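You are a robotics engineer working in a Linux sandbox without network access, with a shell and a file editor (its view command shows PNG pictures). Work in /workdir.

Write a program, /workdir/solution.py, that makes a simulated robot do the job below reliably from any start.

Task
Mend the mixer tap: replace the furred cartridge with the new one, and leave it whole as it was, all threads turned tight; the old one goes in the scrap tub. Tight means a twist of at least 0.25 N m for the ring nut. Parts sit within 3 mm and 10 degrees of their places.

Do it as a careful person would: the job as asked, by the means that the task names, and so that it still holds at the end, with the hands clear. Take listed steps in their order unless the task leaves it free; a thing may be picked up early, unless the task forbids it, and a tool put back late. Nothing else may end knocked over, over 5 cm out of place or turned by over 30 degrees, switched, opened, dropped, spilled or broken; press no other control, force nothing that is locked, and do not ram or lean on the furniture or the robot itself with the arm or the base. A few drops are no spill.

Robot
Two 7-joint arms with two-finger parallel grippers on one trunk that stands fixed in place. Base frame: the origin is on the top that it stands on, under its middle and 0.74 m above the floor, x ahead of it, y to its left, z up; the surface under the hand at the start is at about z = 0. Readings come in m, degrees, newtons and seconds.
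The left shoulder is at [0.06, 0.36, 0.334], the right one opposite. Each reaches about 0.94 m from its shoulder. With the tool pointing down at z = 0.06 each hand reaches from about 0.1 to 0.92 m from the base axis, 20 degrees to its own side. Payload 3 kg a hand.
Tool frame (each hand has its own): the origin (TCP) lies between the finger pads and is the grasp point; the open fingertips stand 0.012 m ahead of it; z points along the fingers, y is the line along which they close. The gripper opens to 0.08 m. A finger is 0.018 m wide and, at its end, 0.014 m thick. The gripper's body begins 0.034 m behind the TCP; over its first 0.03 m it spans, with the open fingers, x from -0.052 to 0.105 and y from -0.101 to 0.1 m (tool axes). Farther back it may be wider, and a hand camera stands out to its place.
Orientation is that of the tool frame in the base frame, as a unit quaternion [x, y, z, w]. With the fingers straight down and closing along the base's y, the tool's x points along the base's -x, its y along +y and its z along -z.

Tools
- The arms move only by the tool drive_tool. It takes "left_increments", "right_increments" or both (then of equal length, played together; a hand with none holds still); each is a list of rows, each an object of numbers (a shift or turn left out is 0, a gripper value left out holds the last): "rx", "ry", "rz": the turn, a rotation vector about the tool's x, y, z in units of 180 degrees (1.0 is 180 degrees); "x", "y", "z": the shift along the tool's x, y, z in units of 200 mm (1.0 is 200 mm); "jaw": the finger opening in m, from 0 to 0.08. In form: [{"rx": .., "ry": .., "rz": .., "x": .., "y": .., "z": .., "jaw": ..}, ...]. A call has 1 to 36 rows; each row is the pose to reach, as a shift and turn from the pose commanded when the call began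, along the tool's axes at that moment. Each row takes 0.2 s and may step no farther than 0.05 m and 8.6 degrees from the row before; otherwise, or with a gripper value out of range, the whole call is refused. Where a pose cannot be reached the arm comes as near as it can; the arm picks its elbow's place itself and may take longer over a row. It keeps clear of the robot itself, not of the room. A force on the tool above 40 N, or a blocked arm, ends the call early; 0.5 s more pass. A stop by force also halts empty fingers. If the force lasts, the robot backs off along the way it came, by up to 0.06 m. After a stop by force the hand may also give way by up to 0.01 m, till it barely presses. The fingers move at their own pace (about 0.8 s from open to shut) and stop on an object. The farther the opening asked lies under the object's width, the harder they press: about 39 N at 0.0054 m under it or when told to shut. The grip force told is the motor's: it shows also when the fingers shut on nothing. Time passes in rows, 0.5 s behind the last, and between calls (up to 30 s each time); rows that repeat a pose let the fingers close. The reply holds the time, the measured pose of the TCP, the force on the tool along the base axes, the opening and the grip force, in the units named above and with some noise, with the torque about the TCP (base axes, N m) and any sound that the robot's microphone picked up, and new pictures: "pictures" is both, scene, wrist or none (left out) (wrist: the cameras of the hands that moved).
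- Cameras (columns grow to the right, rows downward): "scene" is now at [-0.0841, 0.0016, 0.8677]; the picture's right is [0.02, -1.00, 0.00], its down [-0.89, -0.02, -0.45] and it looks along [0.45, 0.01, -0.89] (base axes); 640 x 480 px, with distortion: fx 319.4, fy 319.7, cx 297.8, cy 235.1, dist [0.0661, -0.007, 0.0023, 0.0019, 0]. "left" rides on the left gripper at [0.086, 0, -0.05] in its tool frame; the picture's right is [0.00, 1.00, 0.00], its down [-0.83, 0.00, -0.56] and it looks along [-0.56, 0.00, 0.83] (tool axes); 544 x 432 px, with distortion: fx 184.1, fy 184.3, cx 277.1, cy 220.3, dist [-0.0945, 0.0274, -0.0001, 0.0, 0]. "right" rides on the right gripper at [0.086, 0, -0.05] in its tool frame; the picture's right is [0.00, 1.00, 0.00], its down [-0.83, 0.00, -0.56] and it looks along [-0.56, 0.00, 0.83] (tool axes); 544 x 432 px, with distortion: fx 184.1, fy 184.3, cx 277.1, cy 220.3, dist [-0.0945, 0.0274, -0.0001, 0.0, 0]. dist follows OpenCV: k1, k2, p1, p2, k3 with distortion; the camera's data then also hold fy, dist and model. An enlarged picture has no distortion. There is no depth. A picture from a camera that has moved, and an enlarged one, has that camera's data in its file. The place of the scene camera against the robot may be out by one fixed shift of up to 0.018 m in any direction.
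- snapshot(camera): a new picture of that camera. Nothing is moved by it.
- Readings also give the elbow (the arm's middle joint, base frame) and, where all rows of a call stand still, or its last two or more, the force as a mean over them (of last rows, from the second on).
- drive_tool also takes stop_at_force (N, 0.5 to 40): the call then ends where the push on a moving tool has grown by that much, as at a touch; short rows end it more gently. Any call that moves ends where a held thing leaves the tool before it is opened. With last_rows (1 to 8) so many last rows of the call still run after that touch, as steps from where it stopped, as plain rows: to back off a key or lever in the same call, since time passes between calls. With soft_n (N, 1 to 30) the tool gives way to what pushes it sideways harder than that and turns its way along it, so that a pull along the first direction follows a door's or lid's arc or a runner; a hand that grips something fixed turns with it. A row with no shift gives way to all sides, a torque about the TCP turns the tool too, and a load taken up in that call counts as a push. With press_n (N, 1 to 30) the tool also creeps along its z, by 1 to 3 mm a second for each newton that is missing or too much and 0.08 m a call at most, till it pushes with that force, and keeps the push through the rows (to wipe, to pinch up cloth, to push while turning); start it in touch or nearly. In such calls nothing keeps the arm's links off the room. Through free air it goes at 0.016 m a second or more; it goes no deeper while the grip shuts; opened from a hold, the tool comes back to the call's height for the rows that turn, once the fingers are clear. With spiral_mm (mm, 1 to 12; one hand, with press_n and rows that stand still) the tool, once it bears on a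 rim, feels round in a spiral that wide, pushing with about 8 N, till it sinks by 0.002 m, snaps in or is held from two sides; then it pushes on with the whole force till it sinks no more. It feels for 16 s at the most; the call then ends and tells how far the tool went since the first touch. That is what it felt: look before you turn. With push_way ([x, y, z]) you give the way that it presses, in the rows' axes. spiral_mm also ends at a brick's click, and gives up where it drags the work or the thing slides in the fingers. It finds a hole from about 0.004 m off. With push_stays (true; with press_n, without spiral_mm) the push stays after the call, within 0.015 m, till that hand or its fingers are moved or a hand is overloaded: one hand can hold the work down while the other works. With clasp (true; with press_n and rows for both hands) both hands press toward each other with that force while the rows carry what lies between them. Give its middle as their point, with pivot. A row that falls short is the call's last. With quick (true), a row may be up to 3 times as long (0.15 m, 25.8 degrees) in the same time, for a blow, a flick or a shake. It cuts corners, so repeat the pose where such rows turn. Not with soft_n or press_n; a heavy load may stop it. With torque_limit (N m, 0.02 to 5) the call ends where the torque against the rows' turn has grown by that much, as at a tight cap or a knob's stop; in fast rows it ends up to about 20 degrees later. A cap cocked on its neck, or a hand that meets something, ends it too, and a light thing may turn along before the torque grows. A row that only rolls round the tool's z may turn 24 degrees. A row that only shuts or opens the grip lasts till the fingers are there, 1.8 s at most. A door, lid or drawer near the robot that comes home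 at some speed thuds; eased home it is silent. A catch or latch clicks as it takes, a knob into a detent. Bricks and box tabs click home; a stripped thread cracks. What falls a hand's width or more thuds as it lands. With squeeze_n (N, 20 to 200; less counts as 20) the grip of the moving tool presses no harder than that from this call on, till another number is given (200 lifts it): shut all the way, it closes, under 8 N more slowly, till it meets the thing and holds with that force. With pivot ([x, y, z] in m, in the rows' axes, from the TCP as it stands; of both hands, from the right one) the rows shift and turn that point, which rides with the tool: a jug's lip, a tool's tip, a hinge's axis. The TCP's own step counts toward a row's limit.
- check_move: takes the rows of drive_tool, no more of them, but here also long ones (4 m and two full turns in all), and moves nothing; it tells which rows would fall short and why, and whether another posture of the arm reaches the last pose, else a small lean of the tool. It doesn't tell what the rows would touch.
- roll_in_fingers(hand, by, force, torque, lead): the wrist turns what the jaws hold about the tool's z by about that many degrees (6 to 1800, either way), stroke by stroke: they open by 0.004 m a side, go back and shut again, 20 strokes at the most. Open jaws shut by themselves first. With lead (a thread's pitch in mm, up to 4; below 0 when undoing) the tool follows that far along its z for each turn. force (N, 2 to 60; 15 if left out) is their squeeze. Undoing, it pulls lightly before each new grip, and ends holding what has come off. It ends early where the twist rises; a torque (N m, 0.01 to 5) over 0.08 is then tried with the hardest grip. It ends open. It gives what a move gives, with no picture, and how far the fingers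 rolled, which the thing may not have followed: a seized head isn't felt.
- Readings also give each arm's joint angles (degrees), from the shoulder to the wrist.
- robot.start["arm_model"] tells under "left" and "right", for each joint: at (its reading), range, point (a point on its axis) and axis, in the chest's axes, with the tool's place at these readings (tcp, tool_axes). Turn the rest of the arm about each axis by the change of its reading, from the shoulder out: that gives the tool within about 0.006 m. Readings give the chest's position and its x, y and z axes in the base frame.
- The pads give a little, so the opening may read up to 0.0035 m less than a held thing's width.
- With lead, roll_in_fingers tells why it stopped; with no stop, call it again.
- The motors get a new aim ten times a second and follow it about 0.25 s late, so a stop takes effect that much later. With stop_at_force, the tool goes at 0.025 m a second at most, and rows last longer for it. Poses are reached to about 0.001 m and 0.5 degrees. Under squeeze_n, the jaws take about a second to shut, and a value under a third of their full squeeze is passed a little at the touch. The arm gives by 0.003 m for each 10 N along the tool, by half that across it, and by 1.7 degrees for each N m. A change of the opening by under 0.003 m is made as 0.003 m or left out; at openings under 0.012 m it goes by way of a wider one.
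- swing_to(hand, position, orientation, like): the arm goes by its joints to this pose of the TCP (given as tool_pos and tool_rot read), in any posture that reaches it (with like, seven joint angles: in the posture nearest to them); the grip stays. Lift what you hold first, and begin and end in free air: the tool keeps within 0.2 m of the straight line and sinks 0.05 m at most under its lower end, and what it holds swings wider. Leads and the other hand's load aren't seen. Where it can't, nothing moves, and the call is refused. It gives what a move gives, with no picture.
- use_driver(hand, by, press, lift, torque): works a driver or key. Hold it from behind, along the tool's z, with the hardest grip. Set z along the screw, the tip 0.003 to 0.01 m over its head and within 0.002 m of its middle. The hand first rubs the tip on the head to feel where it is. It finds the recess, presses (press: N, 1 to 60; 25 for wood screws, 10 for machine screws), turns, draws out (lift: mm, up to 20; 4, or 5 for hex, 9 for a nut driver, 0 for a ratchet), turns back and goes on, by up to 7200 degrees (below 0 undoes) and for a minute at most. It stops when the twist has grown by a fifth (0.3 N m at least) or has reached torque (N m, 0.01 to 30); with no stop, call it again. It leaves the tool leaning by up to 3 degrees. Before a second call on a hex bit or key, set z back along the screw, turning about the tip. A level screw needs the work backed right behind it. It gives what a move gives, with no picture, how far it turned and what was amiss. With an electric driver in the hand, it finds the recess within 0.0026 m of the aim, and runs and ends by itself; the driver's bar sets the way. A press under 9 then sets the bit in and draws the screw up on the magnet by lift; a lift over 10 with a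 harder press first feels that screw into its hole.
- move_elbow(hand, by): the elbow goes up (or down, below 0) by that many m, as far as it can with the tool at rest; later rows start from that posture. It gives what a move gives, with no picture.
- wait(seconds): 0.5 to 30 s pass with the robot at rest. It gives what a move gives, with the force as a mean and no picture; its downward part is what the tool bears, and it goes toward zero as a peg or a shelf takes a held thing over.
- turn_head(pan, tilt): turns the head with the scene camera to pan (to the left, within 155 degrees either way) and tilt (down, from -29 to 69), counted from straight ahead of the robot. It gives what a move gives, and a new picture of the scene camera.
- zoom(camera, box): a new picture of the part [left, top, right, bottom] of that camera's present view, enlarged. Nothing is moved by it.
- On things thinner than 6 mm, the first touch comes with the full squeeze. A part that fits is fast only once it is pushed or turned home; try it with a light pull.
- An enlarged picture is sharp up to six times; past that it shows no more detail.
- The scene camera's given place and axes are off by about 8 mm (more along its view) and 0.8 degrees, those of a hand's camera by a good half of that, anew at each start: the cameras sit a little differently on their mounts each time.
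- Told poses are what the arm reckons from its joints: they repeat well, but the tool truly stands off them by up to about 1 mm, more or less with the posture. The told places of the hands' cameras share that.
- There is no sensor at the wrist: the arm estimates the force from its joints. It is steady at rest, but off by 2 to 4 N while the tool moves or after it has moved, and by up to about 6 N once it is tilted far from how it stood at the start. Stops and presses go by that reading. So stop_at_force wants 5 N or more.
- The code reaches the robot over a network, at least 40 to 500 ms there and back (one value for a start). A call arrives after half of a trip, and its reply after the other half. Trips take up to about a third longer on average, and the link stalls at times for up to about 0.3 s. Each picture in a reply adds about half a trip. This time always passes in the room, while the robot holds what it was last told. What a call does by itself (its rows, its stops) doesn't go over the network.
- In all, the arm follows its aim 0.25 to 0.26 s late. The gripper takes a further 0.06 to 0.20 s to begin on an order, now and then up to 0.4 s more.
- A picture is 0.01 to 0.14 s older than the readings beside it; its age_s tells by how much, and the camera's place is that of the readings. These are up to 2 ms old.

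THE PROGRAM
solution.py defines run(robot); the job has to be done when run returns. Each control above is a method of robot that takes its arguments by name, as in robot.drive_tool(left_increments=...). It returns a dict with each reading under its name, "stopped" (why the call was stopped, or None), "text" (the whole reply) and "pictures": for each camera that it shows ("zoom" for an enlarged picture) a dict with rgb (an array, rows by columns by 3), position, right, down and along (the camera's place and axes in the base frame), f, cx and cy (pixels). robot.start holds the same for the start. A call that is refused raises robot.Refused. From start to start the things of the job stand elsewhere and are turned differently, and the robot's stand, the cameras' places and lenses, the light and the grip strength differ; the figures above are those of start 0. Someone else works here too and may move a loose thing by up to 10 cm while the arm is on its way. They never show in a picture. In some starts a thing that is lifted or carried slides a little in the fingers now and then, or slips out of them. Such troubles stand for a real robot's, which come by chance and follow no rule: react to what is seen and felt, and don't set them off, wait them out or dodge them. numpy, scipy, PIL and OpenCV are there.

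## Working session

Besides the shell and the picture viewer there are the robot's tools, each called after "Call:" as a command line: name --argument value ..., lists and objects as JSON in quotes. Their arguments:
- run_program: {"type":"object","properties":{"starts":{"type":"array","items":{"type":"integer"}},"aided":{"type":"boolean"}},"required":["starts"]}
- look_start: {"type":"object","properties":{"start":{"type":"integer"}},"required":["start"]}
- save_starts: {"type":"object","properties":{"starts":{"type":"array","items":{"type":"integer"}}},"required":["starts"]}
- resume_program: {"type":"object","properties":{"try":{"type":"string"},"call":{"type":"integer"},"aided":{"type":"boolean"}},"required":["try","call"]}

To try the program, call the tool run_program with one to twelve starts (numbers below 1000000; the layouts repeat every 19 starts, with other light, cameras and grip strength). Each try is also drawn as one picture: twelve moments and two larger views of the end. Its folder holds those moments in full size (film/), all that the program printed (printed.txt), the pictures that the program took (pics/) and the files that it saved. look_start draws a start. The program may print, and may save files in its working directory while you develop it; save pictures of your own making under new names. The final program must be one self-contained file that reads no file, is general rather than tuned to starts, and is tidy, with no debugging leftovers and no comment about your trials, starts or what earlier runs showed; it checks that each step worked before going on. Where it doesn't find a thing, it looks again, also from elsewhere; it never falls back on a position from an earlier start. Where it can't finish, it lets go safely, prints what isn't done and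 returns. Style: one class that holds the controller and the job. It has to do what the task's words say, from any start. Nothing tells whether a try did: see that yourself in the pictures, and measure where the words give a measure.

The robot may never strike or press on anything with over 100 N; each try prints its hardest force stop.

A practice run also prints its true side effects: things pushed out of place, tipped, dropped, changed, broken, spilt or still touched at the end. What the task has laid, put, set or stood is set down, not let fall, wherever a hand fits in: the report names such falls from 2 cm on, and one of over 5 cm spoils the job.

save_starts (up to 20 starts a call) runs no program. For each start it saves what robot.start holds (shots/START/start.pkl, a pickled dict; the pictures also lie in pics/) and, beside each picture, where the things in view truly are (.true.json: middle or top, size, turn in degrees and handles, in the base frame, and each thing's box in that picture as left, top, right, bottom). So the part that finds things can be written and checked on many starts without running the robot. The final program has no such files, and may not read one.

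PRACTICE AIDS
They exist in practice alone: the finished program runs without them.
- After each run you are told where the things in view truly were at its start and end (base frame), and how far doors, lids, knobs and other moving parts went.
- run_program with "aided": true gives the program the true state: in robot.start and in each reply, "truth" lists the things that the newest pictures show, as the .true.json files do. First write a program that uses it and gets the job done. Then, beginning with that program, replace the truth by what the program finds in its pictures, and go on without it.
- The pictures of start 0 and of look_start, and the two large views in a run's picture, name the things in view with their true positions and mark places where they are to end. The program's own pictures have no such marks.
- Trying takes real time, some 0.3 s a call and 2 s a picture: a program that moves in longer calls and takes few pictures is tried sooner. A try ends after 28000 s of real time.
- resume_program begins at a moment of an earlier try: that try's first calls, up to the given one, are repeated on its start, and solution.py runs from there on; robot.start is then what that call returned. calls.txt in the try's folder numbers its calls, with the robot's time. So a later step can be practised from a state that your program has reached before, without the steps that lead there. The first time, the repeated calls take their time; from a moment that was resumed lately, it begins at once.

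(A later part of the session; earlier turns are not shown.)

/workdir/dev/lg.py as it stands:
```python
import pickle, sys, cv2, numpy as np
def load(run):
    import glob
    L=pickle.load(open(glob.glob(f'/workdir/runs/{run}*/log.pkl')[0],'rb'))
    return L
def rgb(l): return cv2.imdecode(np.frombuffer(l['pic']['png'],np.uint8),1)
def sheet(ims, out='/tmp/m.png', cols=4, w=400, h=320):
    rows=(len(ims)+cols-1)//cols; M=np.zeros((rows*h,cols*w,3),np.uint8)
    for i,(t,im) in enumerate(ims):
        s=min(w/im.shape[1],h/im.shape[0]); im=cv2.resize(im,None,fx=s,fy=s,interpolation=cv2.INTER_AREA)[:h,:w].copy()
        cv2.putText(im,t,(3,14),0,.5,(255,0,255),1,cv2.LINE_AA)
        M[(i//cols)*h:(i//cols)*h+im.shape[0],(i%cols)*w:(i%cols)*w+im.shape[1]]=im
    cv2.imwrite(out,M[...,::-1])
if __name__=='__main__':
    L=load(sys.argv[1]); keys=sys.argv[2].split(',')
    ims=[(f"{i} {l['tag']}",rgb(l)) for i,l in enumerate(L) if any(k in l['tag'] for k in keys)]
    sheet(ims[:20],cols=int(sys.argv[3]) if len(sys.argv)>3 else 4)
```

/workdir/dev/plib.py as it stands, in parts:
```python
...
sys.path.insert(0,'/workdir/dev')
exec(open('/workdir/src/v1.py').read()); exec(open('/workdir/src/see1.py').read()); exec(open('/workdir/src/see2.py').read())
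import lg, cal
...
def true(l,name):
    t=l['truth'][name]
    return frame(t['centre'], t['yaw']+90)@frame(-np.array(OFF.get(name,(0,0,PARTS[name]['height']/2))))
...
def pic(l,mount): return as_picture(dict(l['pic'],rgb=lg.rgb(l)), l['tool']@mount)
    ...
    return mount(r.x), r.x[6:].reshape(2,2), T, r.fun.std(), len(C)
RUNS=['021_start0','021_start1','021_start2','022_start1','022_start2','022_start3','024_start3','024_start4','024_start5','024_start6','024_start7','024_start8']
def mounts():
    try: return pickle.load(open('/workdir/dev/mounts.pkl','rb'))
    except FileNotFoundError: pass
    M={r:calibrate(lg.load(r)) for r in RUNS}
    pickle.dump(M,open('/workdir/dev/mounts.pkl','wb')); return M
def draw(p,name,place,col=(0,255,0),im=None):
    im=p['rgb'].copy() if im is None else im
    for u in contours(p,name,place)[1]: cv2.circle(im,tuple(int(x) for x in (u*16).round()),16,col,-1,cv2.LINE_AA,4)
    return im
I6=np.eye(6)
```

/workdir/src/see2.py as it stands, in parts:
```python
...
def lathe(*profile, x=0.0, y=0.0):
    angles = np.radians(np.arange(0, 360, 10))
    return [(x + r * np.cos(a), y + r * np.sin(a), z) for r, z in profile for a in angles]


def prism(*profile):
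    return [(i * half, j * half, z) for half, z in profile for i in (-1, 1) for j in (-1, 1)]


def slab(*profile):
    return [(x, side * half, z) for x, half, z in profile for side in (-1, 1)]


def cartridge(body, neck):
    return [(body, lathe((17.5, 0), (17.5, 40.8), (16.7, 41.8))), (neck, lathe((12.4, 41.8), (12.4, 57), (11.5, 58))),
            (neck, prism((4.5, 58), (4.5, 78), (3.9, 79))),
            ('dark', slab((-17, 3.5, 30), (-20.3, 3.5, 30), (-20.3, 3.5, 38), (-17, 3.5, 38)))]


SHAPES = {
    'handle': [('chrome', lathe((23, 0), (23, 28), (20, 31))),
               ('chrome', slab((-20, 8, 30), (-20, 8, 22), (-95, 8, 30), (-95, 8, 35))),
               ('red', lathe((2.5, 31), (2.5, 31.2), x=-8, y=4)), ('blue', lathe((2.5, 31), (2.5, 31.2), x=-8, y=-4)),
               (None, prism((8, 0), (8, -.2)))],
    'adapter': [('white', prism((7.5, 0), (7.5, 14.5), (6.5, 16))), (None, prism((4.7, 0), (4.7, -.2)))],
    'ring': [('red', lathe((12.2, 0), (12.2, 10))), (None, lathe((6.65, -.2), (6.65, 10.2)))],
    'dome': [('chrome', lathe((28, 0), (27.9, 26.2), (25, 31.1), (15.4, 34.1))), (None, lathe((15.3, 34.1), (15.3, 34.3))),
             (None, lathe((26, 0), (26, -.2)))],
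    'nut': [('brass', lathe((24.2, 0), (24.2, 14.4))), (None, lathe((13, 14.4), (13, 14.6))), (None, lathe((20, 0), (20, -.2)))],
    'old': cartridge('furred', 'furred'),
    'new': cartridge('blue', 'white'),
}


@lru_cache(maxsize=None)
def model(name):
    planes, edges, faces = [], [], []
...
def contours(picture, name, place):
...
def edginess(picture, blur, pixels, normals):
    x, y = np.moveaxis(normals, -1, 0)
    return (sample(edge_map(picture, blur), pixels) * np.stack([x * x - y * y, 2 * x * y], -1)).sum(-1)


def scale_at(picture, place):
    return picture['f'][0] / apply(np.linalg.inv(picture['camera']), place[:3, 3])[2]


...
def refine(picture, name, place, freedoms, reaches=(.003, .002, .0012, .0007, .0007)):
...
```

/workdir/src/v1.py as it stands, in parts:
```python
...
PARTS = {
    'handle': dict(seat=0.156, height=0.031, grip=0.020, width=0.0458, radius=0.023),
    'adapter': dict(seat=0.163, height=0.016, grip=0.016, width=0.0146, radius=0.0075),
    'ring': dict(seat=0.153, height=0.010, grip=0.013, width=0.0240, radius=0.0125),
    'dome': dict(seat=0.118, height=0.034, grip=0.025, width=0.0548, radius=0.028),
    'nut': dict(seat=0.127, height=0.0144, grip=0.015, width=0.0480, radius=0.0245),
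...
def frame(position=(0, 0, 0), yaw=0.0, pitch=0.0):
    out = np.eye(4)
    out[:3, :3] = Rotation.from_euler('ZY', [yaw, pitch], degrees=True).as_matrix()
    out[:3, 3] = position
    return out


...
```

View /tmp/m.png

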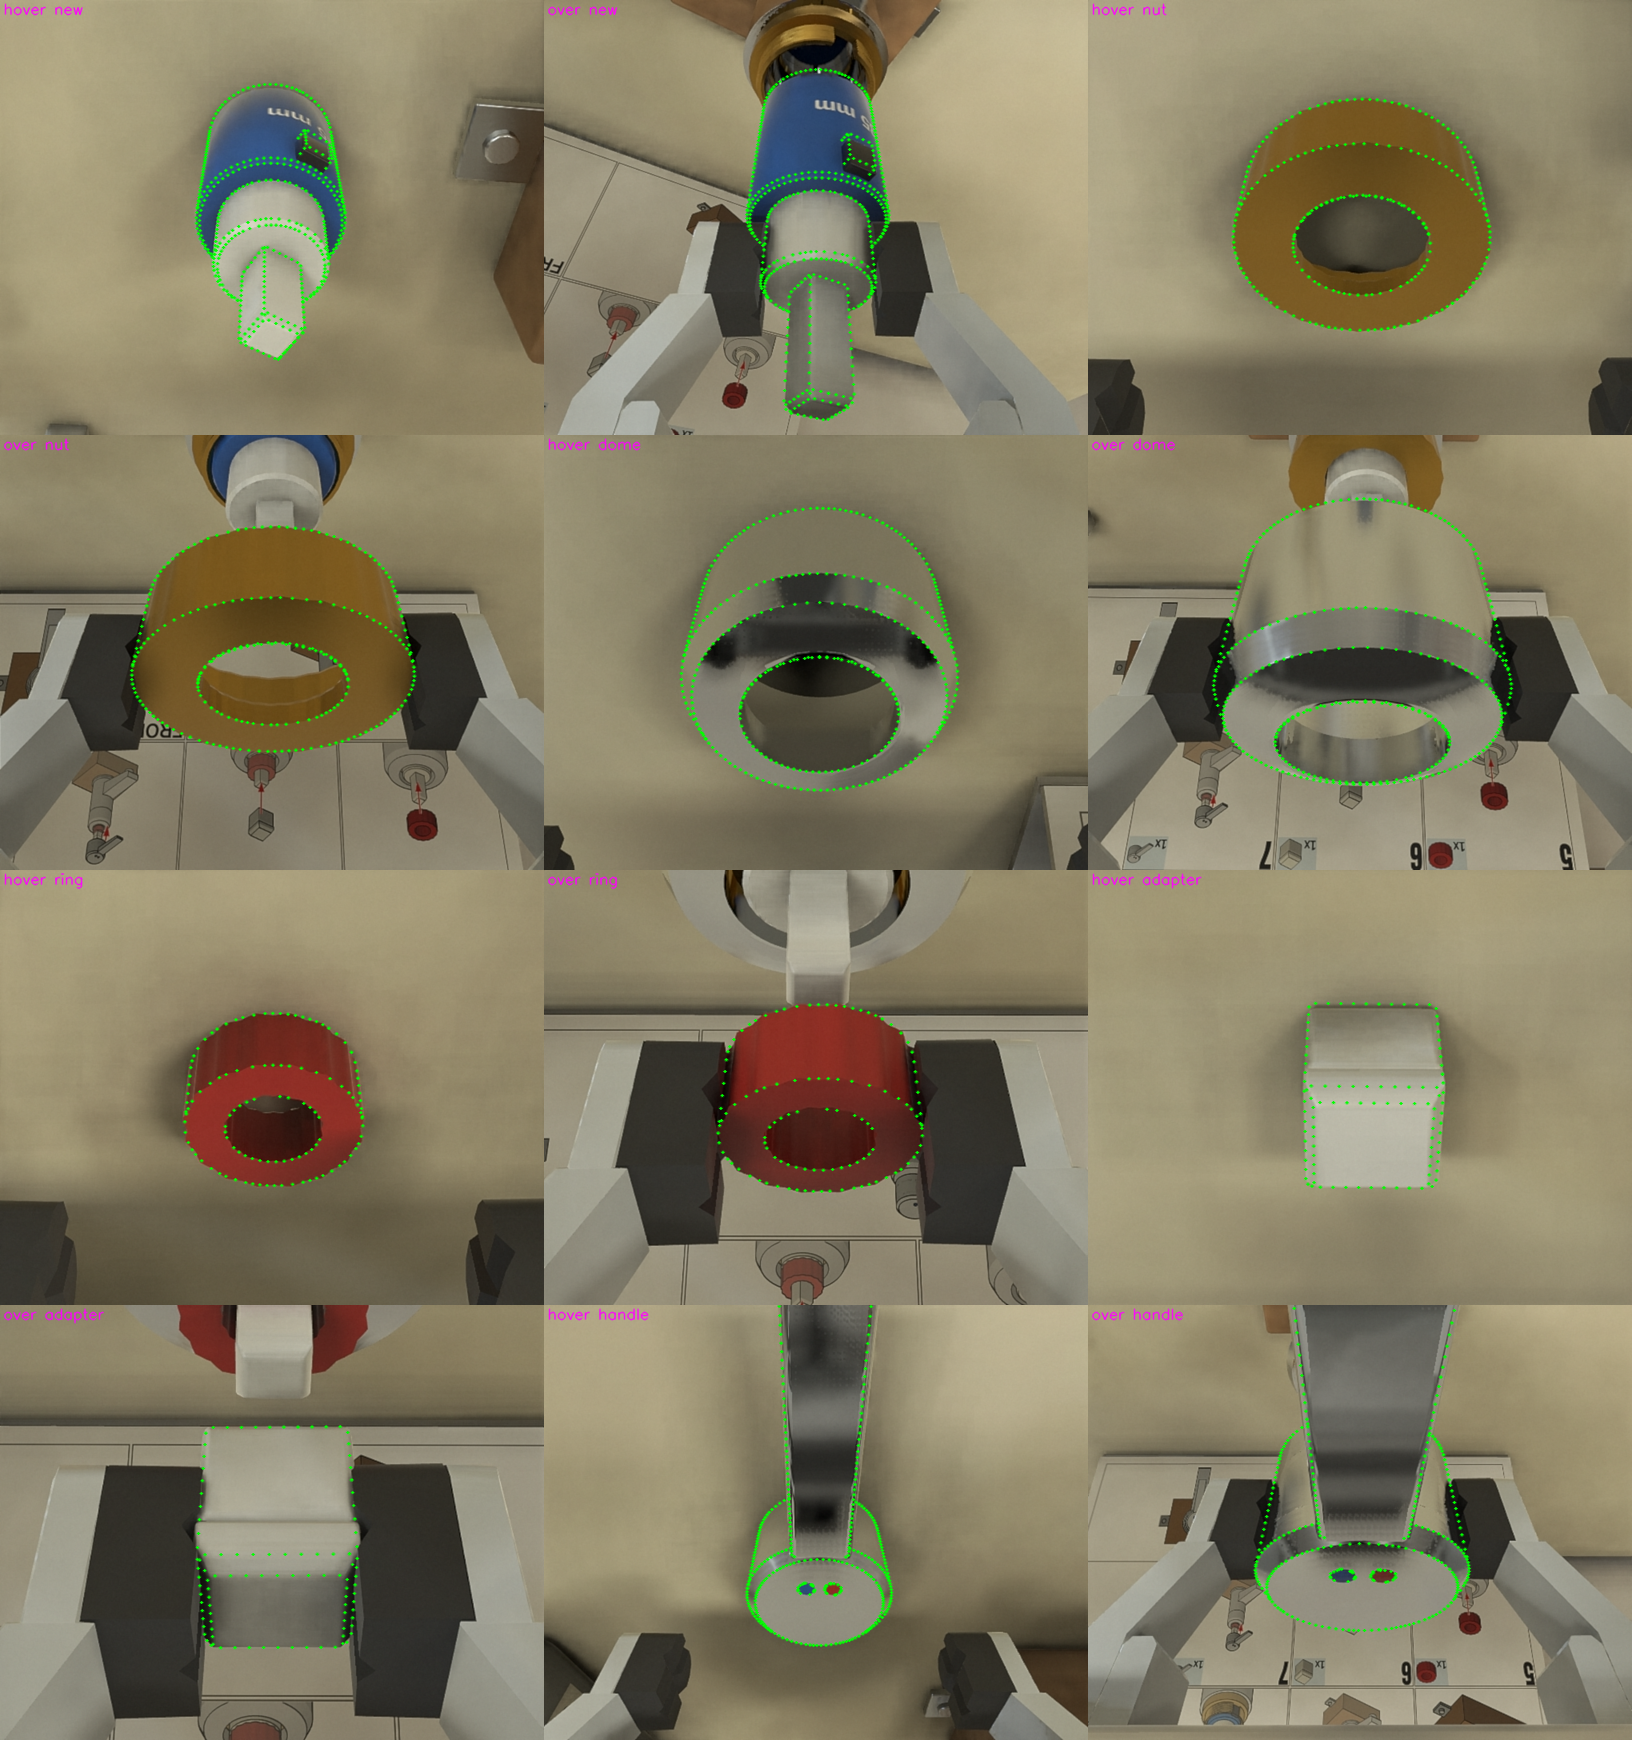

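```bash
cd /workdir/dev; cat > p2.py <<'E'
from plib import *
M=mounts()
def data(name,tags,runs=RUNS):
    out=[]
    for r in runs:
        for l in lg.load(r):
            w=l['tag'].split()
            if len(w)>1 and w[1]==name and w[0] in tags and name in l['truth'] and l['truth'][name]['tilt']<1:
                P=true(l,name); z=P[2,3]
                for z0 in (0,PARTS[name]['seat']):
                    if abs(z-z0)<.0015: P[2,3]=z0; out.append((pic(l,M[r][0]),P))
    return out
def tune(name,make,v,D,steps=(.4,.2,.1)):
    D=[list(d) for d in D]
    def setm(v): SHAPES[name]=make(*v); model.cache_clear()
    def score():
        s=0
        for p,P in D:
            _,px,n=contours(p,name,P); s+=edginess(p,.0002*scale_at(p,P),px,n).mean()
        return s/len(D)
    v=np.array(v,float)
    for st in steps:
      for rep in range(2):
        setm(v)
        for d in D: d[1]=refine(d[0],name,d[1],I6[[0,1,5]],(.002,.001,.0007))[1]
        for i in range(len(v)):
            sc=[]
            ks=(-4,-3,-2,-1,0,1,2,3,4) if st==steps[0] else (-1,0,1)
            for k in ks:
                u=v.copy(); u[i]+=k*st; setm(u); sc.append(score())
            v[i]+=ks[int(np.argmax(sc))]*st
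        setm(v); print(name,st,v.round(2),'%.3f'%score(),len(D),flush=True)
    return D
R=['022_start1','022_start2','024_start3','024_start5','024_start6']
which=sys.argv[1]
if which=='adapter':
    D=tune('adapter',lambda a,b,z1,z2,c:[('white',prism((a,0),(a,z1))),('white',prism((b,z1),(b,z2),(c,16)))],[7.2,7.5,12,15,6.6],data('adapter',('hover','put','gripped'),R))
if which=='new':
    D=tune('new',lambda r,z1,r2,z2,rn,z3,rn2,z4,s,z5,s2,lx,ly,lz0,lz1:[('blue', lathe((r, 0), (r, z1), (r2, z2))), ('white', lathe((rn, z2), (rn, z3), (rn2, z4))),('white', prism((s, z4), (s, z5), (s2, 79))),('dark', slab((-16.5, ly, lz0), (-lx, ly, lz0), (-lx, ly, lz1), (-16.5, ly, lz1)))],[17.5,40.8,16.7,41.8,12.4,57,11.5,58,4.5,78,3.9,20.2,3.5,32,39],data('new',('hover','gripped'),R))
if which=='handle':
    D=tune('handle',lambda r,z1,r2,w0,t0,b0,w1,t1,b1,x0:[('chrome', lathe((r, 0), (r, z1), (r2, 31))),('chrome', slab((-x0, w0, t0), (-x0, w0, b0), (-95, w1, b1), (-95, w1, t1)))]+SHAPES['handle'][2:],[23,28,20,8,30,22,8,35,30,20],data('handle',('hover','put','gripped'),R))
if which=='dome':
    D=tune('dome',lambda r,r1,z1,r2,z2,r3,z3:[('chrome', lathe((r, 0), (r1, z1), (r2,z2), (r3, z3))), (None, lathe((r3-.1, z3), (r3-.1, z3+.1)))],[28,27.9,26.2,25,31.1,15.4,34],data('dome',('hover','put','gripped'),R))
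if which=='nut':
    D=tune('nut',lambda r,h,r2:[('brass', lathe((r, 0), (r, h))), (None, lathe((r2, h), (r2, h+.1)))],[24.2,14.4,13],data('nut',('hover','put','gripped'),R))
if which=='ring':
    D=tune('ring',lambda r,h,r2:[('red', lathe((r, 0), (r, h))), (None, lathe((r2, h), (r2, h+.1)))],[12.2,10,6.65],data('ring',('hover','put','gripped'),R))
lg.sheet([('',draw(p,which,P)) for p,P in D[:6]],f'/tmp/m_{which}.png',cols=3,w=544,h=435)
E
(for n in adapter nut ring dome; do python3 p2.py $n; done) > /tmp/a.txt 2>&1 &
for n in new handle; do python3 p2.py $n; done; wait; cat /tmp/a.txt
```

```text
new 0.4 [17.5 39.6 16.7 41.8 12.4 55.4 11.5 58.   4.5 76.8  3.5 20.2  3.5 32.  39.4] 0.555 10
new 0.4 [17.5 39.6 16.7 41.8 12.4 55.4 11.5 58.   4.5 76.4  3.5 20.2  3.5 32.  39.4] 0.567 10
new 0.2 [17.3 39.6 16.7 41.8 12.4 55.4 11.5 58.   4.5 76.4  3.5 20.2  3.5 32.  39.4] 0.577 10
new 0.2 [17.3 39.6 16.7 41.8 12.4 55.4 11.5 58.   4.5 76.4  3.5 20.2  3.5 32.  39.4] 0.578 10
new 0.1 [17.3 39.7 16.7 41.8 12.5 55.4 11.5 58.   4.5 76.4  3.5 20.1  3.5 31.9 39.5] 0.586 10
new 0.1 [17.3 39.6 16.7 41.8 12.5 55.4 11.5 58.   4.5 76.4  3.5 20.1  3.5 31.8 39.5] 0.587 10
handle 0.4 [23.  28.  20.   8.  30.  20.8  8.  35.  29.2 18.4] 0.508 25
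handle 0.4 [23.  28.  20.   8.  30.  19.6  8.  35.  27.6 18.4] 0.510 25
handle 0.2 [23.  28.  20.   8.  30.  19.4  8.  35.  27.4 18.4] 0.510 25
handle 0.2 [23.  28.  20.   8.  30.  19.2  8.  35.  27.2 18.4] 0.511 25
handle 0.1 [23.  28.  20.   8.1 29.9 19.1  8.  34.9 27.1 18.5] 0.512 25
handle 0.1 [23.  28.  20.   8.1 29.9 19.   8.  35.  27.  18.5] 0.512 25
adapter 0.4 [ 7.2  7.5 11.6 13.4  6.6] 0.378 25
adapter 0.4 [ 7.2  7.5 11.6 13.4  6.6] 0.432 25
adapter 0.2 [ 7.4  7.5 11.6 13.4  6.6] 0.435 25
adapter 0.2 [ 7.6  7.5 11.6 13.4  6.6] 0.440 25
adapter 0.1 [ 7.6  7.5 11.6 13.5  6.6] 0.479 25
adapter 0.1 [ 7.6  7.5 11.6 13.6  6.6] 0.479 25
nut 0.4 [24.2 14.4 13. ] 0.569 25
nut 0.4 [24.2 14.4 13. ] 0.569 25
nut 0.2 [24.4 14.6 13. ] 0.616 25
nut 0.2 [24.4 14.6 13. ] 0.629 25
nut 0.1 [24.3 14.6 13. ] 0.630 25
nut 0.1 [24.3 14.6 13. ] 0.632 25
ring 0.4 [12.2  10.    6.65] 0.564 25
ring 0.4 [12.2  10.    6.65] 0.567 25
ring 0.2 [12.2  10.    6.65] 0.567 25
ring 0.2 [12.2  10.    6.65] 0.566 25
ring 0.1 [12.2  10.    6.65] 0.567 25
ring 0.1 [12.2  10.    6.65] 0.567 25
dome 0.4 [27.6 27.9 26.2 25.  31.1 15.4 34. ] 0.552 25
dome 0.4 [27.6 27.9 26.2 25.  31.1 15.4 34. ] 0.560 25
dome 0.2 [27.6 27.9 26.2 25.  31.1 15.4 34. ] 0.561 25
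dome 0.2 [27.6 27.9 26.2 25.  31.1 15.4 34. ] 0.562 25
dome 0.1 [27.7 27.9 26.2 25.  31.2 15.5 34.1] 0.590 25
dome 0.1 [27.7 27.9 26.2 25.  31.2 15.5 34.1] 0.590 25
```

```bash
cd /workdir/dev; python3 - <<'E'
import cv2,numpy as np
a=cv2.imread('/tmp/m_adapter.png'); b=cv2.imread('/tmp/m_new.png')
cv2.imwrite('/tmp/m.png',np.vstack([a,b]))
E
```

```text
(no output)
```

View /tmp/m.png

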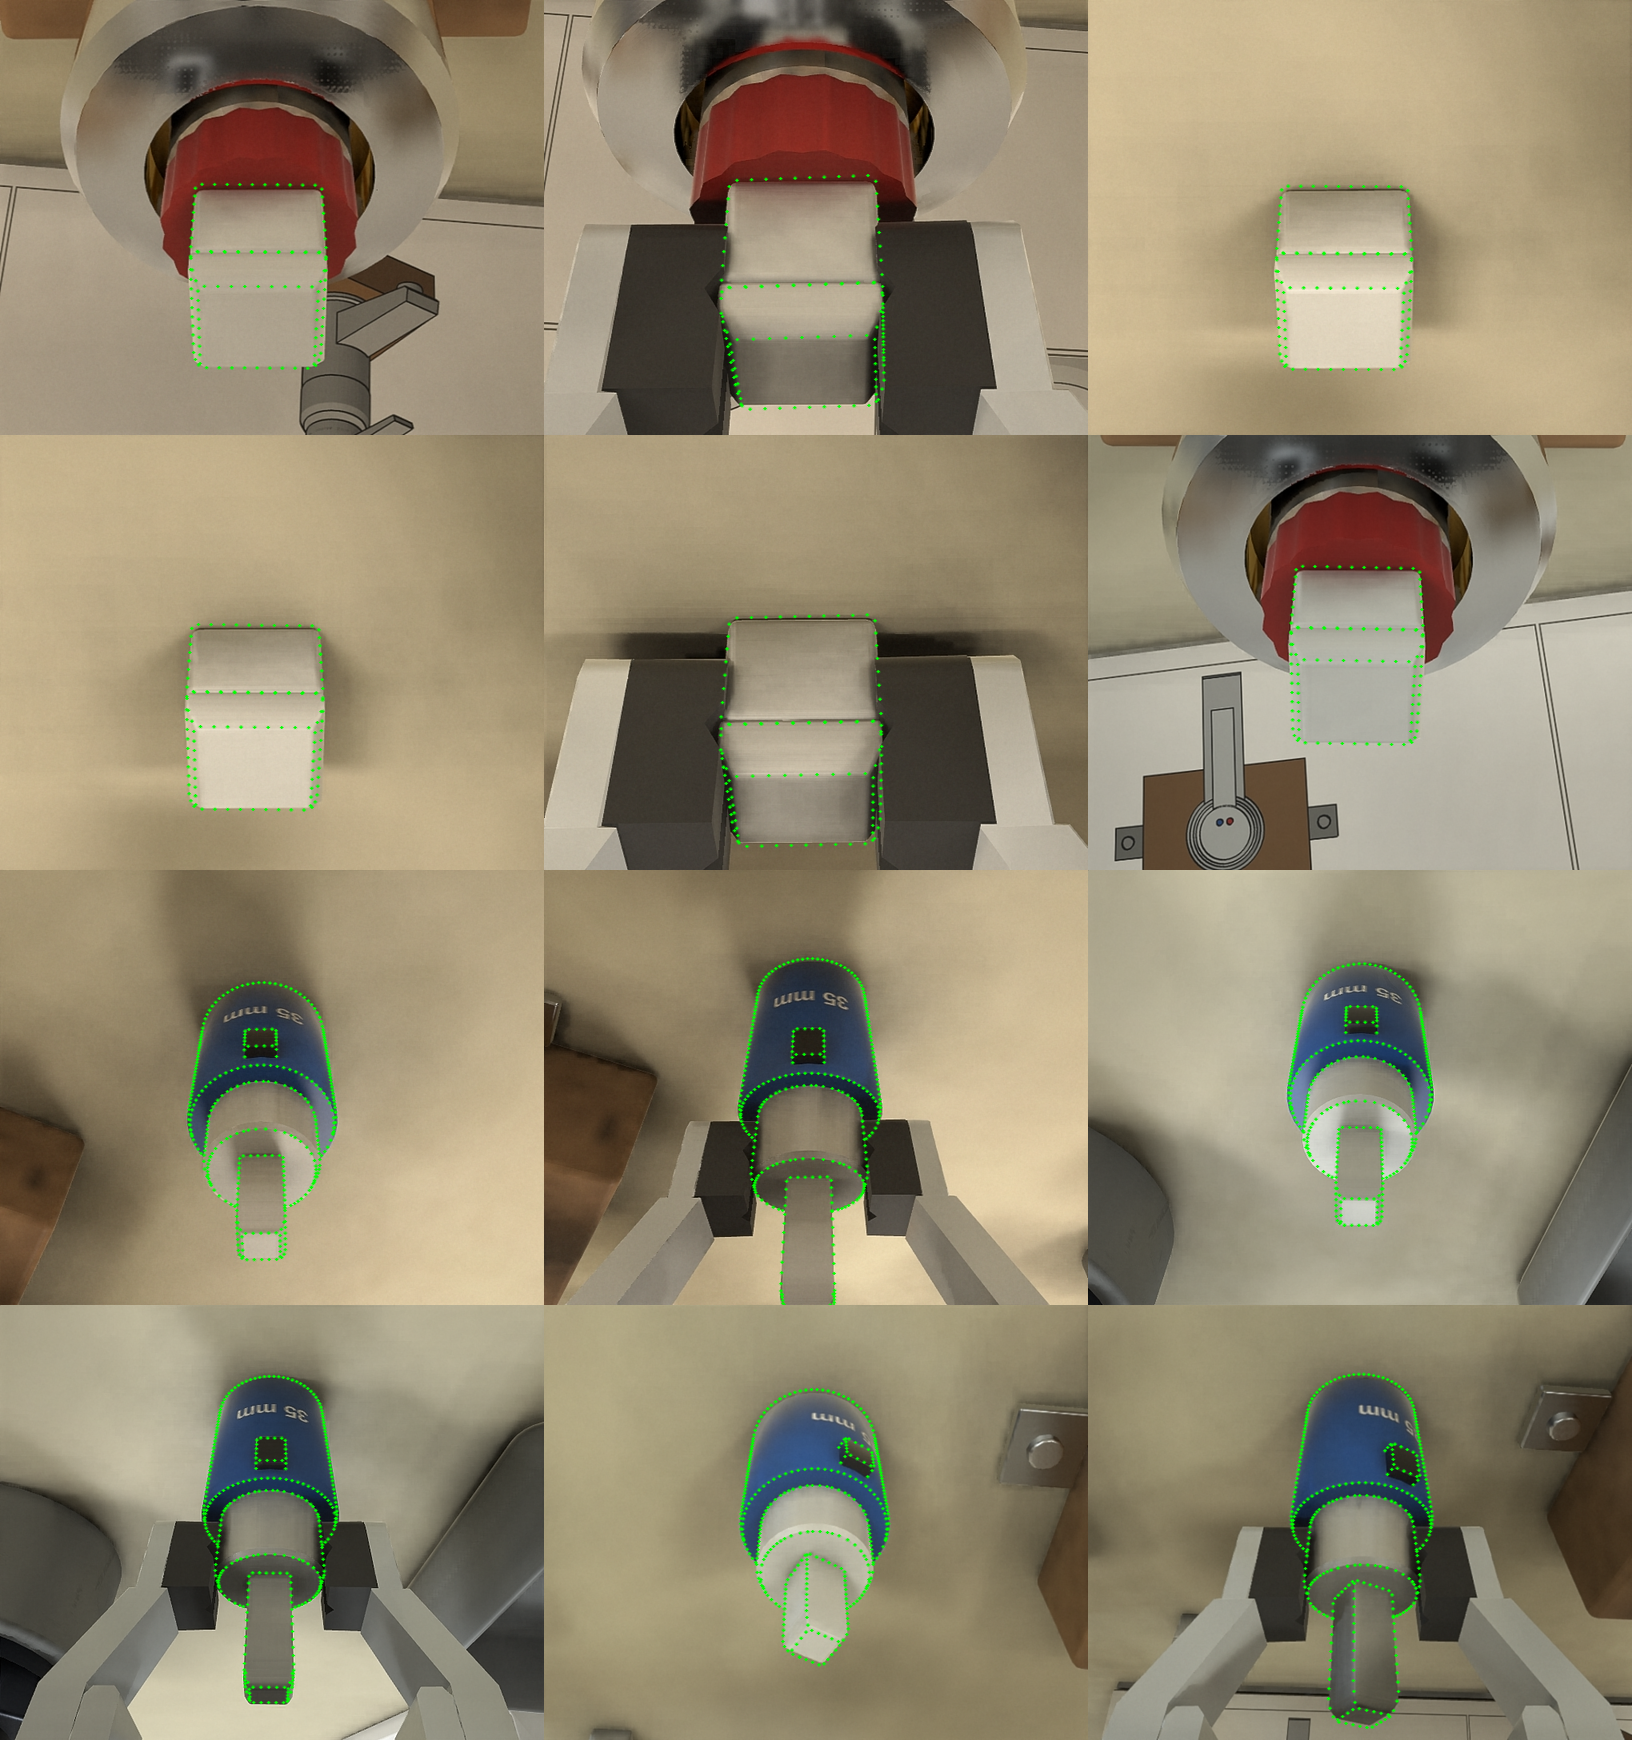

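```bash
cd /workdir; python3 - <<'E'
s=open('src/see2.py').read()
a=s.index('def cartridge'); b=s.index('@lru_cache')
s=s[:a]+'''def cartridge(body, neck):
    return [(body, lathe((17.4, 0), (17.4, 40), (16.7, 41.8))), (neck, lathe((12.5, 41.8), (12.5, 56.5), (11.5, 58))),
            (neck, prism((4.5, 58), (4.5, 76.5), (3.5, 79))),
            ('dark', slab((-16.5, 3.5, 31.8), (-20.1, 3.5, 31.8), (-20.1, 3.5, 39.5), (-16.5, 3.5, 39.5)))]


SHAPES = {
    'handle': [('chrome', lathe((23, 0), (23, 28), (20, 31))),
               ('chrome', slab((-19, 8, 30), (-19, 8, 21), (-95, 8, 28), (-95, 8, 35))),
               ('red', lathe((2.5, 31), (2.5, 31.1), x=-8, y=4)), ('blue', lathe((2.5, 31), (2.5, 31.1), x=-8, y=-4)),
               (None, prism((8, 0), (8, -.1)))],
    'adapter': [('white', prism((7.35, .1), (7.35, 11.6))), ('white', prism((7.45, 11.6), (7.45, 13.4), (6.4, 16))),
                (None, prism((4.7, .1), (4.7, 0)))],
    'ring': [('red', lathe((12.2, 0), (12.2, 10))), (None, lathe((6.65, -.1), (6.65, 10.1)))],
    'dome': [('chrome', lathe((27.8, 0), (27.9, 26.2), (25, 31.1), (15.4, 34))), (None, lathe((15.3, 34), (15.3, 34.1))),
             (None, lathe((26, 0), (26, -.1)))],
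    'nut': [('brass', lathe((24.3, 0), (24.3, 14.5))), (None, lathe((13, 14.5), (13, 14.6))), (None, lathe((20, 0), (20, -.1)))],
    'old': cartridge('furred', 'furred'),
    'new': cartridge('blue', 'white'),
}


'''+s[b:]
open('src/see2.py','w').write(s)
E
cd dev; cat > p3.py <<'E'
from plib import *
from collections import defaultdict
M=mounts(); S=defaultdict(list)
def ways(T,idx): 
    W=np.zeros((6,6)); W[:3,:3]=T[:3,:3].T; W[3:,3:]=T[:3,:3].T; return W[idx]
def diff(A,B):
    d=np.linalg.inv(A)@B; return np.r_[(B-A)[:3,3]*1000,np.degrees(Rotation.from_matrix(B[:3,:3]@A[:3,:3].T).as_rotvec())]
for r in RUNS:
    m,D,T,_,_=M[r]; tap=frame([*(D.mean(0)+[.008,0]),0]); ref=None
    for l in lg.load(r):
        w=l['tag'].split()
        if len(w)<2 or w[1] not in l['truth'] or w[1] not in PARTS or l['truth'][w[1]]['tilt']>1: continue
        n=w[1]; p=pic(l,m); P=true(l,n); spin=[5] if n in('adapter','handle','new','old') else []
        on='tap' if abs(P[2,3]-PARTS[n]['seat'])<.002 and np.linalg.norm(P[:2,3]-T[:2])<.003 else 'table' if P[2,3]<.0015 else 'air'
        if on=='tap': P[:3,3]=[*tap[:2,3],PARTS[n]['seat']]
        if on=='table': P[2,3]=0
        if w[0] in('hover','put','fitted','gripped') and on!='air':
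            q,Q=refine(p,n,P,I6[[0,1]+spin]); S[n,w[0] if w[0]=='gripped' else 'look',on].append([q,*diff(P,Q)])
            if w[0]=='fitted' or (on=='tap' and w[0]=='hover'):
                q,Q2=refine(p,n,P,I6[[2]+spin]); S[n,'z',on].append([q,*diff(P,Q2)])
        if w[0]=='gripped':
            G0=np.linalg.inv(l['tool'])@Q
            fr=np.r_[ways(l['tool'],[0,2,4]),I6[spin]]
            q,Q=refine(p,n,Q,fr); ref=np.linalg.inv(l['tool'])@Q
            S[n,'gripped-free',on].append([q,*diff(G0,ref)])
        if w[0] in('lifted','carried','picked','over') and not(n=='nut' and w[0] in('lifted','carried')):
            fr=np.r_[ways(l['tool'],[0,2,4]),I6[spin]]
            q,Q=refine(p,n,l['tool']@G0,fr); G=np.linalg.inv(l['tool'])@Q
            S[n,'air-abs',w[0]].append([q,*diff(G0,G)])
            if w[0] in('lifted','picked'): ref=G
            else: S[n,'air-rel',w[0]].append([q,*diff(ref,G)])
for k in sorted(S):
    a=np.array(S[k]); print('%-34s'%' '.join(k),'%2d'%len(a),'q %.2f..%.2f'%(a[:,0].min(),a[:,0].max()),'med',np.median(a[:,1:],0).round(1),'max',abs(a[:,1:]).max(0).round(1))
E
python3 p3.py
```

```text
adapter air-abs carried            12 q 0.70..0.74 med [-0.8  0.   0.6 -0.  -0.1 -0.2] max [2.1 0.  1.1 0.  2.9 1. ]
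adapter air-abs lifted             12 q 0.67..0.73 med [-0.7 -0.   0.5  0.   0.4 -0.1] max [2.2 0.  0.9 0.  2.5 0.9]
adapter air-abs over                5 q 0.67..0.72 med [-0.8 -0.   0.5  0.   0.4  0.2] max [1.2 0.  0.7 0.  1.7 0.5]
adapter air-abs picked              5 q 0.70..0.75 med [-0.9  0.   0.5  0.  -0.1 -0.1] max [1.8 0.  0.8 0.  0.9 0.9]
adapter air-rel carried            12 q 0.70..0.74 med [-0.6  0.   0.2 -0.  -0.6 -0.4] max [3.  0.  1.9 0.  3.5 1.6]
adapter air-rel over                5 q 0.67..0.72 med [ 0.1 -0.  -0.  -0.   0.2  0.4] max [1.1 0.  0.5 0.  0.8 0.9]
adapter gripped table               5 q 0.68..0.76 med [-0.2 -0.2  0.   0.   0.   0.2] max [0.5 0.7 0.  0.  0.  0.8]
adapter gripped tap                12 q 0.69..0.74 med [-0.  -0.1  0.   0.   0.  -0.1] max [0.9 0.5 0.  0.  0.  1.7]
adapter gripped-free table          5 q 0.68..0.75 med [ 0.7 -0.  -0.3  0.   0.6  0. ] max [2.1 0.  1.  0.  1.4 0.7]
adapter gripped-free tap           12 q 0.70..0.74 med [-0.9  0.   0.7  0.   0.4  0.1] max [1.8 0.  1.1 0.  1.9 0.9]
adapter look table                 17 q 0.67..0.75 med [-0.7 -0.2  0.   0.   0.  -0.8] max [1.4 1.  0.  0.  0.  1.8]
adapter look tap                   17 q 0.54..0.63 med [-0.1 -0.2  0.   0.   0.  -0.1] max [0.7 0.7 0.  0.  0.  3. ]
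adapter z tap                      17 q 0.48..0.69 med [ 0.   0.  -0.1  0.   0.  -0.4] max [0.  0.  0.8 0.  0.  3.8]
dome air-abs carried               12 q 0.67..0.71 med [ 0.2  0.  -0.2  0.   0.1  0. ] max [1.  0.  0.7 0.  0.4 0. ]
dome air-abs lifted                12 q 0.65..0.73 med [ 0.2  0.  -0.2  0.   0.   0. ] max [0.7 0.  0.6 0.  0.4 0. ]
dome air-abs over                   5 q 0.66..0.71 med [-0.2  0.   0.1 -0.  -0.2 -0. ] max [0.5 0.  0.7 0.  0.4 0. ]
dome air-abs picked                 5 q 0.69..0.73 med [-0.2  0.   0.1  0.  -0.1 -0. ] max [0.6 0.  0.7 0.  0.4 0. ]
dome air-rel carried               12 q 0.67..0.71 med [ 0.1  0.  -0.  -0.   0.1  0. ] max [0.3 0.  0.  0.  0.2 0. ]
dome air-rel over                   5 q 0.66..0.71 med [-0.  0. -0. -0. -0. -0.] max [0.1 0.  0.  0.  0.1 0. ]
dome gripped table                  5 q 0.74..0.78 med [-0.  -0.5  0.   0.   0.   0. ] max [1.  0.7 0.  0.  0.  0. ]
dome gripped tap                   12 q 0.59..0.63 med [ 0.1 -0.1  0.   0.   0.   0. ] max [0.5 0.6 0.  0.  0.  0. ]
dome gripped-free table             5 q 0.75..0.78 med [-0.2 -0.   0.1  0.  -0.1 -0. ] max [0.6 0.  0.6 0.  0.4 0. ]
dome gripped-free tap              12 q 0.59..0.63 med [ 0.2  0.  -0.2  0.  -0.   0. ] max [0.7 0.  0.6 0.  0.3 0. ]
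dome look table                    17 q 0.70..0.79 med [-0.1  0.1  0.   0.   0.   0. ] max [1.  1.2 0.  0.  0.  0. ]
dome look tap                      16 q 0.58..0.67 med [-0.1  0.   0.   0.   0.   0. ] max [0.8 0.5 0.  0.  0.  0. ]
dome z tap                         16 q 0.56..0.67 med [ 0.   0.  -0.1  0.   0.   0. ] max [0.  0.  1.4 0.  0.  0. ]
handle air-abs carried             12 q 0.57..0.63 med [ 0.2  0.  -0.1  0.   0.1  0. ] max [1.1 0.  0.6 0.  0.4 0.3]
handle air-abs lifted              12 q 0.57..0.63 med [ 0.3  0.  -0.1  0.   0.1 -0. ] max [1.1 0.  0.6 0.  0.3 0.1]
handle air-abs over                 5 q 0.57..0.61 med [-0.2  0.   0.1 -0.  -0.1  0. ] max [1.3 0.  0.8 0.  0.3 0.1]
handle air-abs picked               5 q 0.60..0.63 med [-0.2 -0.   0.1 -0.   0.1 -0. ] max [1.5 0.  0.8 0.  0.4 0.1]
handle air-rel carried             12 q 0.57..0.63 med [ 0.   0.  -0.  -0.  -0.   0.1] max [0.4 0.  0.1 0.  0.4 0.3]
handle air-rel over                 5 q 0.57..0.61 med [-0.1 -0.   0.   0.  -0.1 -0. ] max [0.3 0.  0.1 0.  0.3 0.1]
handle gripped table                5 q 0.60..0.66 med [ 0.5 -0.1  0.   0.   0.  -0.2] max [1.6 0.4 0.  0.  0.  0.6]
handle gripped tap                 12 q 0.55..0.64 med [-0.  -0.1  0.   0.   0.  -0.1] max [0.6 0.5 0.  0.  0.  0.3]
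handle gripped-free table           5 q 0.64..0.66 med [-0.2  0.   0.  -0.   0.1 -0. ] max [1.6 0.  0.8 0.  0.3 0.1]
handle gripped-free tap            12 q 0.56..0.64 med [ 0.2 -0.  -0.1  0.   0.  -0. ] max [1.1 0.  0.6 0.  0.3 0.1]
handle look table                  17 q 0.63..0.70 med [ 0.6 -0.3  0.   0.   0.  -0.4] max [1.1 0.8 0.  0.  0.  0.9]
handle look tap                    17 q 0.58..0.62 med [-0.2 -0.1  0.   0.   0.   0. ] max [0.4 0.5 0.  0.  0.  0.7]
handle z tap                       17 q 0.58..0.63 med [ 0.   0.  -0.3  0.   0.  -0. ] max [0.  0.  0.6 0.  0.  0.5]
new air-abs over                    5 q 0.64..0.70 med [-0.5 -0.   0.2  0.  -0.5  0.1] max [1.2 0.  0.6 0.  0.7 0.5]
new air-abs picked                  5 q 0.67..0.73 med [-1.  -0.  -0.1 -0.  -1.   0.1] max [1.5 0.  0.7 0.  1.3 0.4]
new air-rel over                    5 q 0.64..0.70 med [ 0.4 -0.   0.2  0.   0.6  0.1] max [0.7 0.  0.3 0.  0.9 0.2]
new gripped table                   5 q 0.65..0.70 med [0.2 0.  0.  0.  0.  0. ] max [1.1 0.7 0.  0.  0.  0.5]
new gripped-free table              5 q 0.66..0.71 med [-0.9  0.  -0.  -0.  -0.9 -0. ] max [1.2 0.  0.7 0.  1.1 0.3]
new look table                      5 q 0.68..0.75 med [ 0.5  0.   0.   0.   0.  -0.2] max [0.6 0.9 0.  0.  0.  0.4]
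new look tap                        3 q 0.57..0.59 med [ 0.1  0.1  0.   0.   0.  -0.4] max [0.2 0.4 0.  0.  0.  1.1]
new z tap                           3 q 0.53..0.60 med [ 0.   0.   0.3  0.   0.  -0.4] max [0.  0.  0.4 0.  0.  1.9]
nut air-abs over                    5 q 0.74..0.77 med [ 0.3  0.  -0.2 -0.   0.   0. ] max [1.1 0.  0.8 0.  0.4 0. ]
nut air-abs picked                  5 q 0.76..0.81 med [ 0.2  0.  -0.2  0.  -0.   0. ] max [1.1 0.  0.8 0.  0.5 0. ]
nut air-rel over                    5 q 0.74..0.77 med [ 0. -0.  0. -0.  0. -0.] max [0.1 0.  0.7 0.  0.6 0. ]
nut gripped table                   5 q 0.78..0.81 med [-0.1  0.   0.   0.   0.   0. ] max [0.9 0.6 0.  0.  0.  0. ]
nut gripped tap                    12 q 0.68..0.72 med [-0.3 -0.1  0.   0.   0.   0. ] max [0.6 0.5 0.  0.  0.  0. ]
nut gripped-free table              5 q 0.78..0.82 med [ 0.3 -0.  -0.3 -0.   0.1 -0. ] max [1.1 0.  0.8 0.  0.4 0. ]
nut gripped-free tap               12 q 0.67..0.73 med [ 0.2  0.  -0.1  0.   0.2  0. ] max [1.  0.  0.7 0.  0.5 0. ]
nut look table                     10 q 0.80..0.84 med [-0.1 -0.2  0.   0.   0.   0. ] max [1.1 0.3 0.  0.  0.  0. ]
nut look tap                       15 q 0.70..0.74 med [-0.2  0.   0.   0.   0.   0. ] max [0.8 0.7 0.  0.  0.  0. ]
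nut z tap                          15 q 0.57..0.74 med [ 0.   0.  -0.2  0.   0.   0. ] max [0. 0. 1. 0. 0. 0.]
old air-abs carried                 5 q 0.55..0.64 med [ 0.  -0.  -0.1 -0.  -0.1  0.1] max [1.5 0.  1.1 0.  1.2 0.6]
old air-abs lifted                  5 q 0.54..0.62 med [-1.  -0.  -0.1 -0.  -0.9  0.1] max [1.5 0.  0.9 0.  1.5 0.6]
old air-rel carried                 5 q 0.55..0.64 med [ 0.5  0.  -0.  -0.   0.4  0. ] max [1.5 0.  0.3 0.  1.7 0.1]
old gripped tap                     5 q 0.45..0.56 med [-0.1  0.1  0.   0.   0.  -0. ] max [0.3 0.6 0.  0.  0.  0.9]
old gripped-free tap                5 q 0.46..0.56 med [ 0.4  0.  -0.1 -0.   0.2 -0. ] max [1.  0.  0.4 0.  0.3 0.1]
old look tap                        5 q 0.53..0.58 med [ 0.   0.1  0.   0.   0.  -0.1] max [0.5 0.4 0.  0.  0.  0.7]
old z tap                           5 q 0.52..0.55 med [ 0.   0.   0.1  0.   0.  -1. ] max [0.  0.  0.6 0.  0.  1.7]
ring air-abs carried               12 q 0.71..0.75 med [ 0.1 -0.  -0.  -0.   0.1  0. ] max [1.  0.  0.7 0.  0.4 0. ]
ring air-abs lifted                12 q 0.69..0.74 med [ 0.1  0.   0.   0.   0.2 -0. ] max [0.9 0.  0.7 0.  0.5 0. ]
ring air-abs over                   5 q 0.70..0.75 med [ 0.3  0.  -0.2  0.   0.2  0. ] max [1.  0.  0.6 0.  0.5 0. ]
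ring air-abs picked                 5 q 0.72..0.76 med [ 0.3  0.  -0.2  0.   0.2  0. ] max [1.  0.  0.6 0.  0.5 0. ]
ring air-rel carried               12 q 0.71..0.75 med [ 0.1 -0.  -0.  -0.   0.   0. ] max [0.3 0.  0.2 0.  0.2 0. ]
ring air-rel over                   5 q 0.70..0.75 med [-0.   0.   0.   0.   0.1 -0. ] max [0.1 0.  0.  0.  0.1 0. ]
ring gripped table                  5 q 0.73..0.76 med [ 0.2 -0.3  0.   0.   0.   0. ] max [0.6 0.6 0.  0.  0.  0. ]
ring gripped tap                   12 q 0.60..0.64 med [-0.  -0.1  0.   0.   0.   0. ] max [0.4 0.8 0.  0.  0.  0. ]
ring gripped-free table             5 q 0.73..0.76 med [ 0.2  0.  -0.1  0.   0.1 -0. ] max [0.8 0.  0.5 0.  0.5 0. ]
ring gripped-free tap              12 q 0.60..0.63 med [ 0.1  0.  -0.1  0.  -0.   0. ] max [1.  0.  0.7 0.  0.4 0. ]
ring look table                    17 q 0.78..0.82 med [-0.   0.2  0.   0.   0.   0. ] max [1.2 0.9 0.  0.  0.  0. ]
ring look tap                      17 q 0.61..0.70 med [-0.2  0.2  0.   0.   0.   0. ] max [0.7 0.7 0.  0.  0.  0. ]
ring z tap                         17 q 0.51..0.69 med [ 0.   0.  -0.2  0.   0.   0. ] max [0.  0.  1.2 0.  0.  0. ]
```

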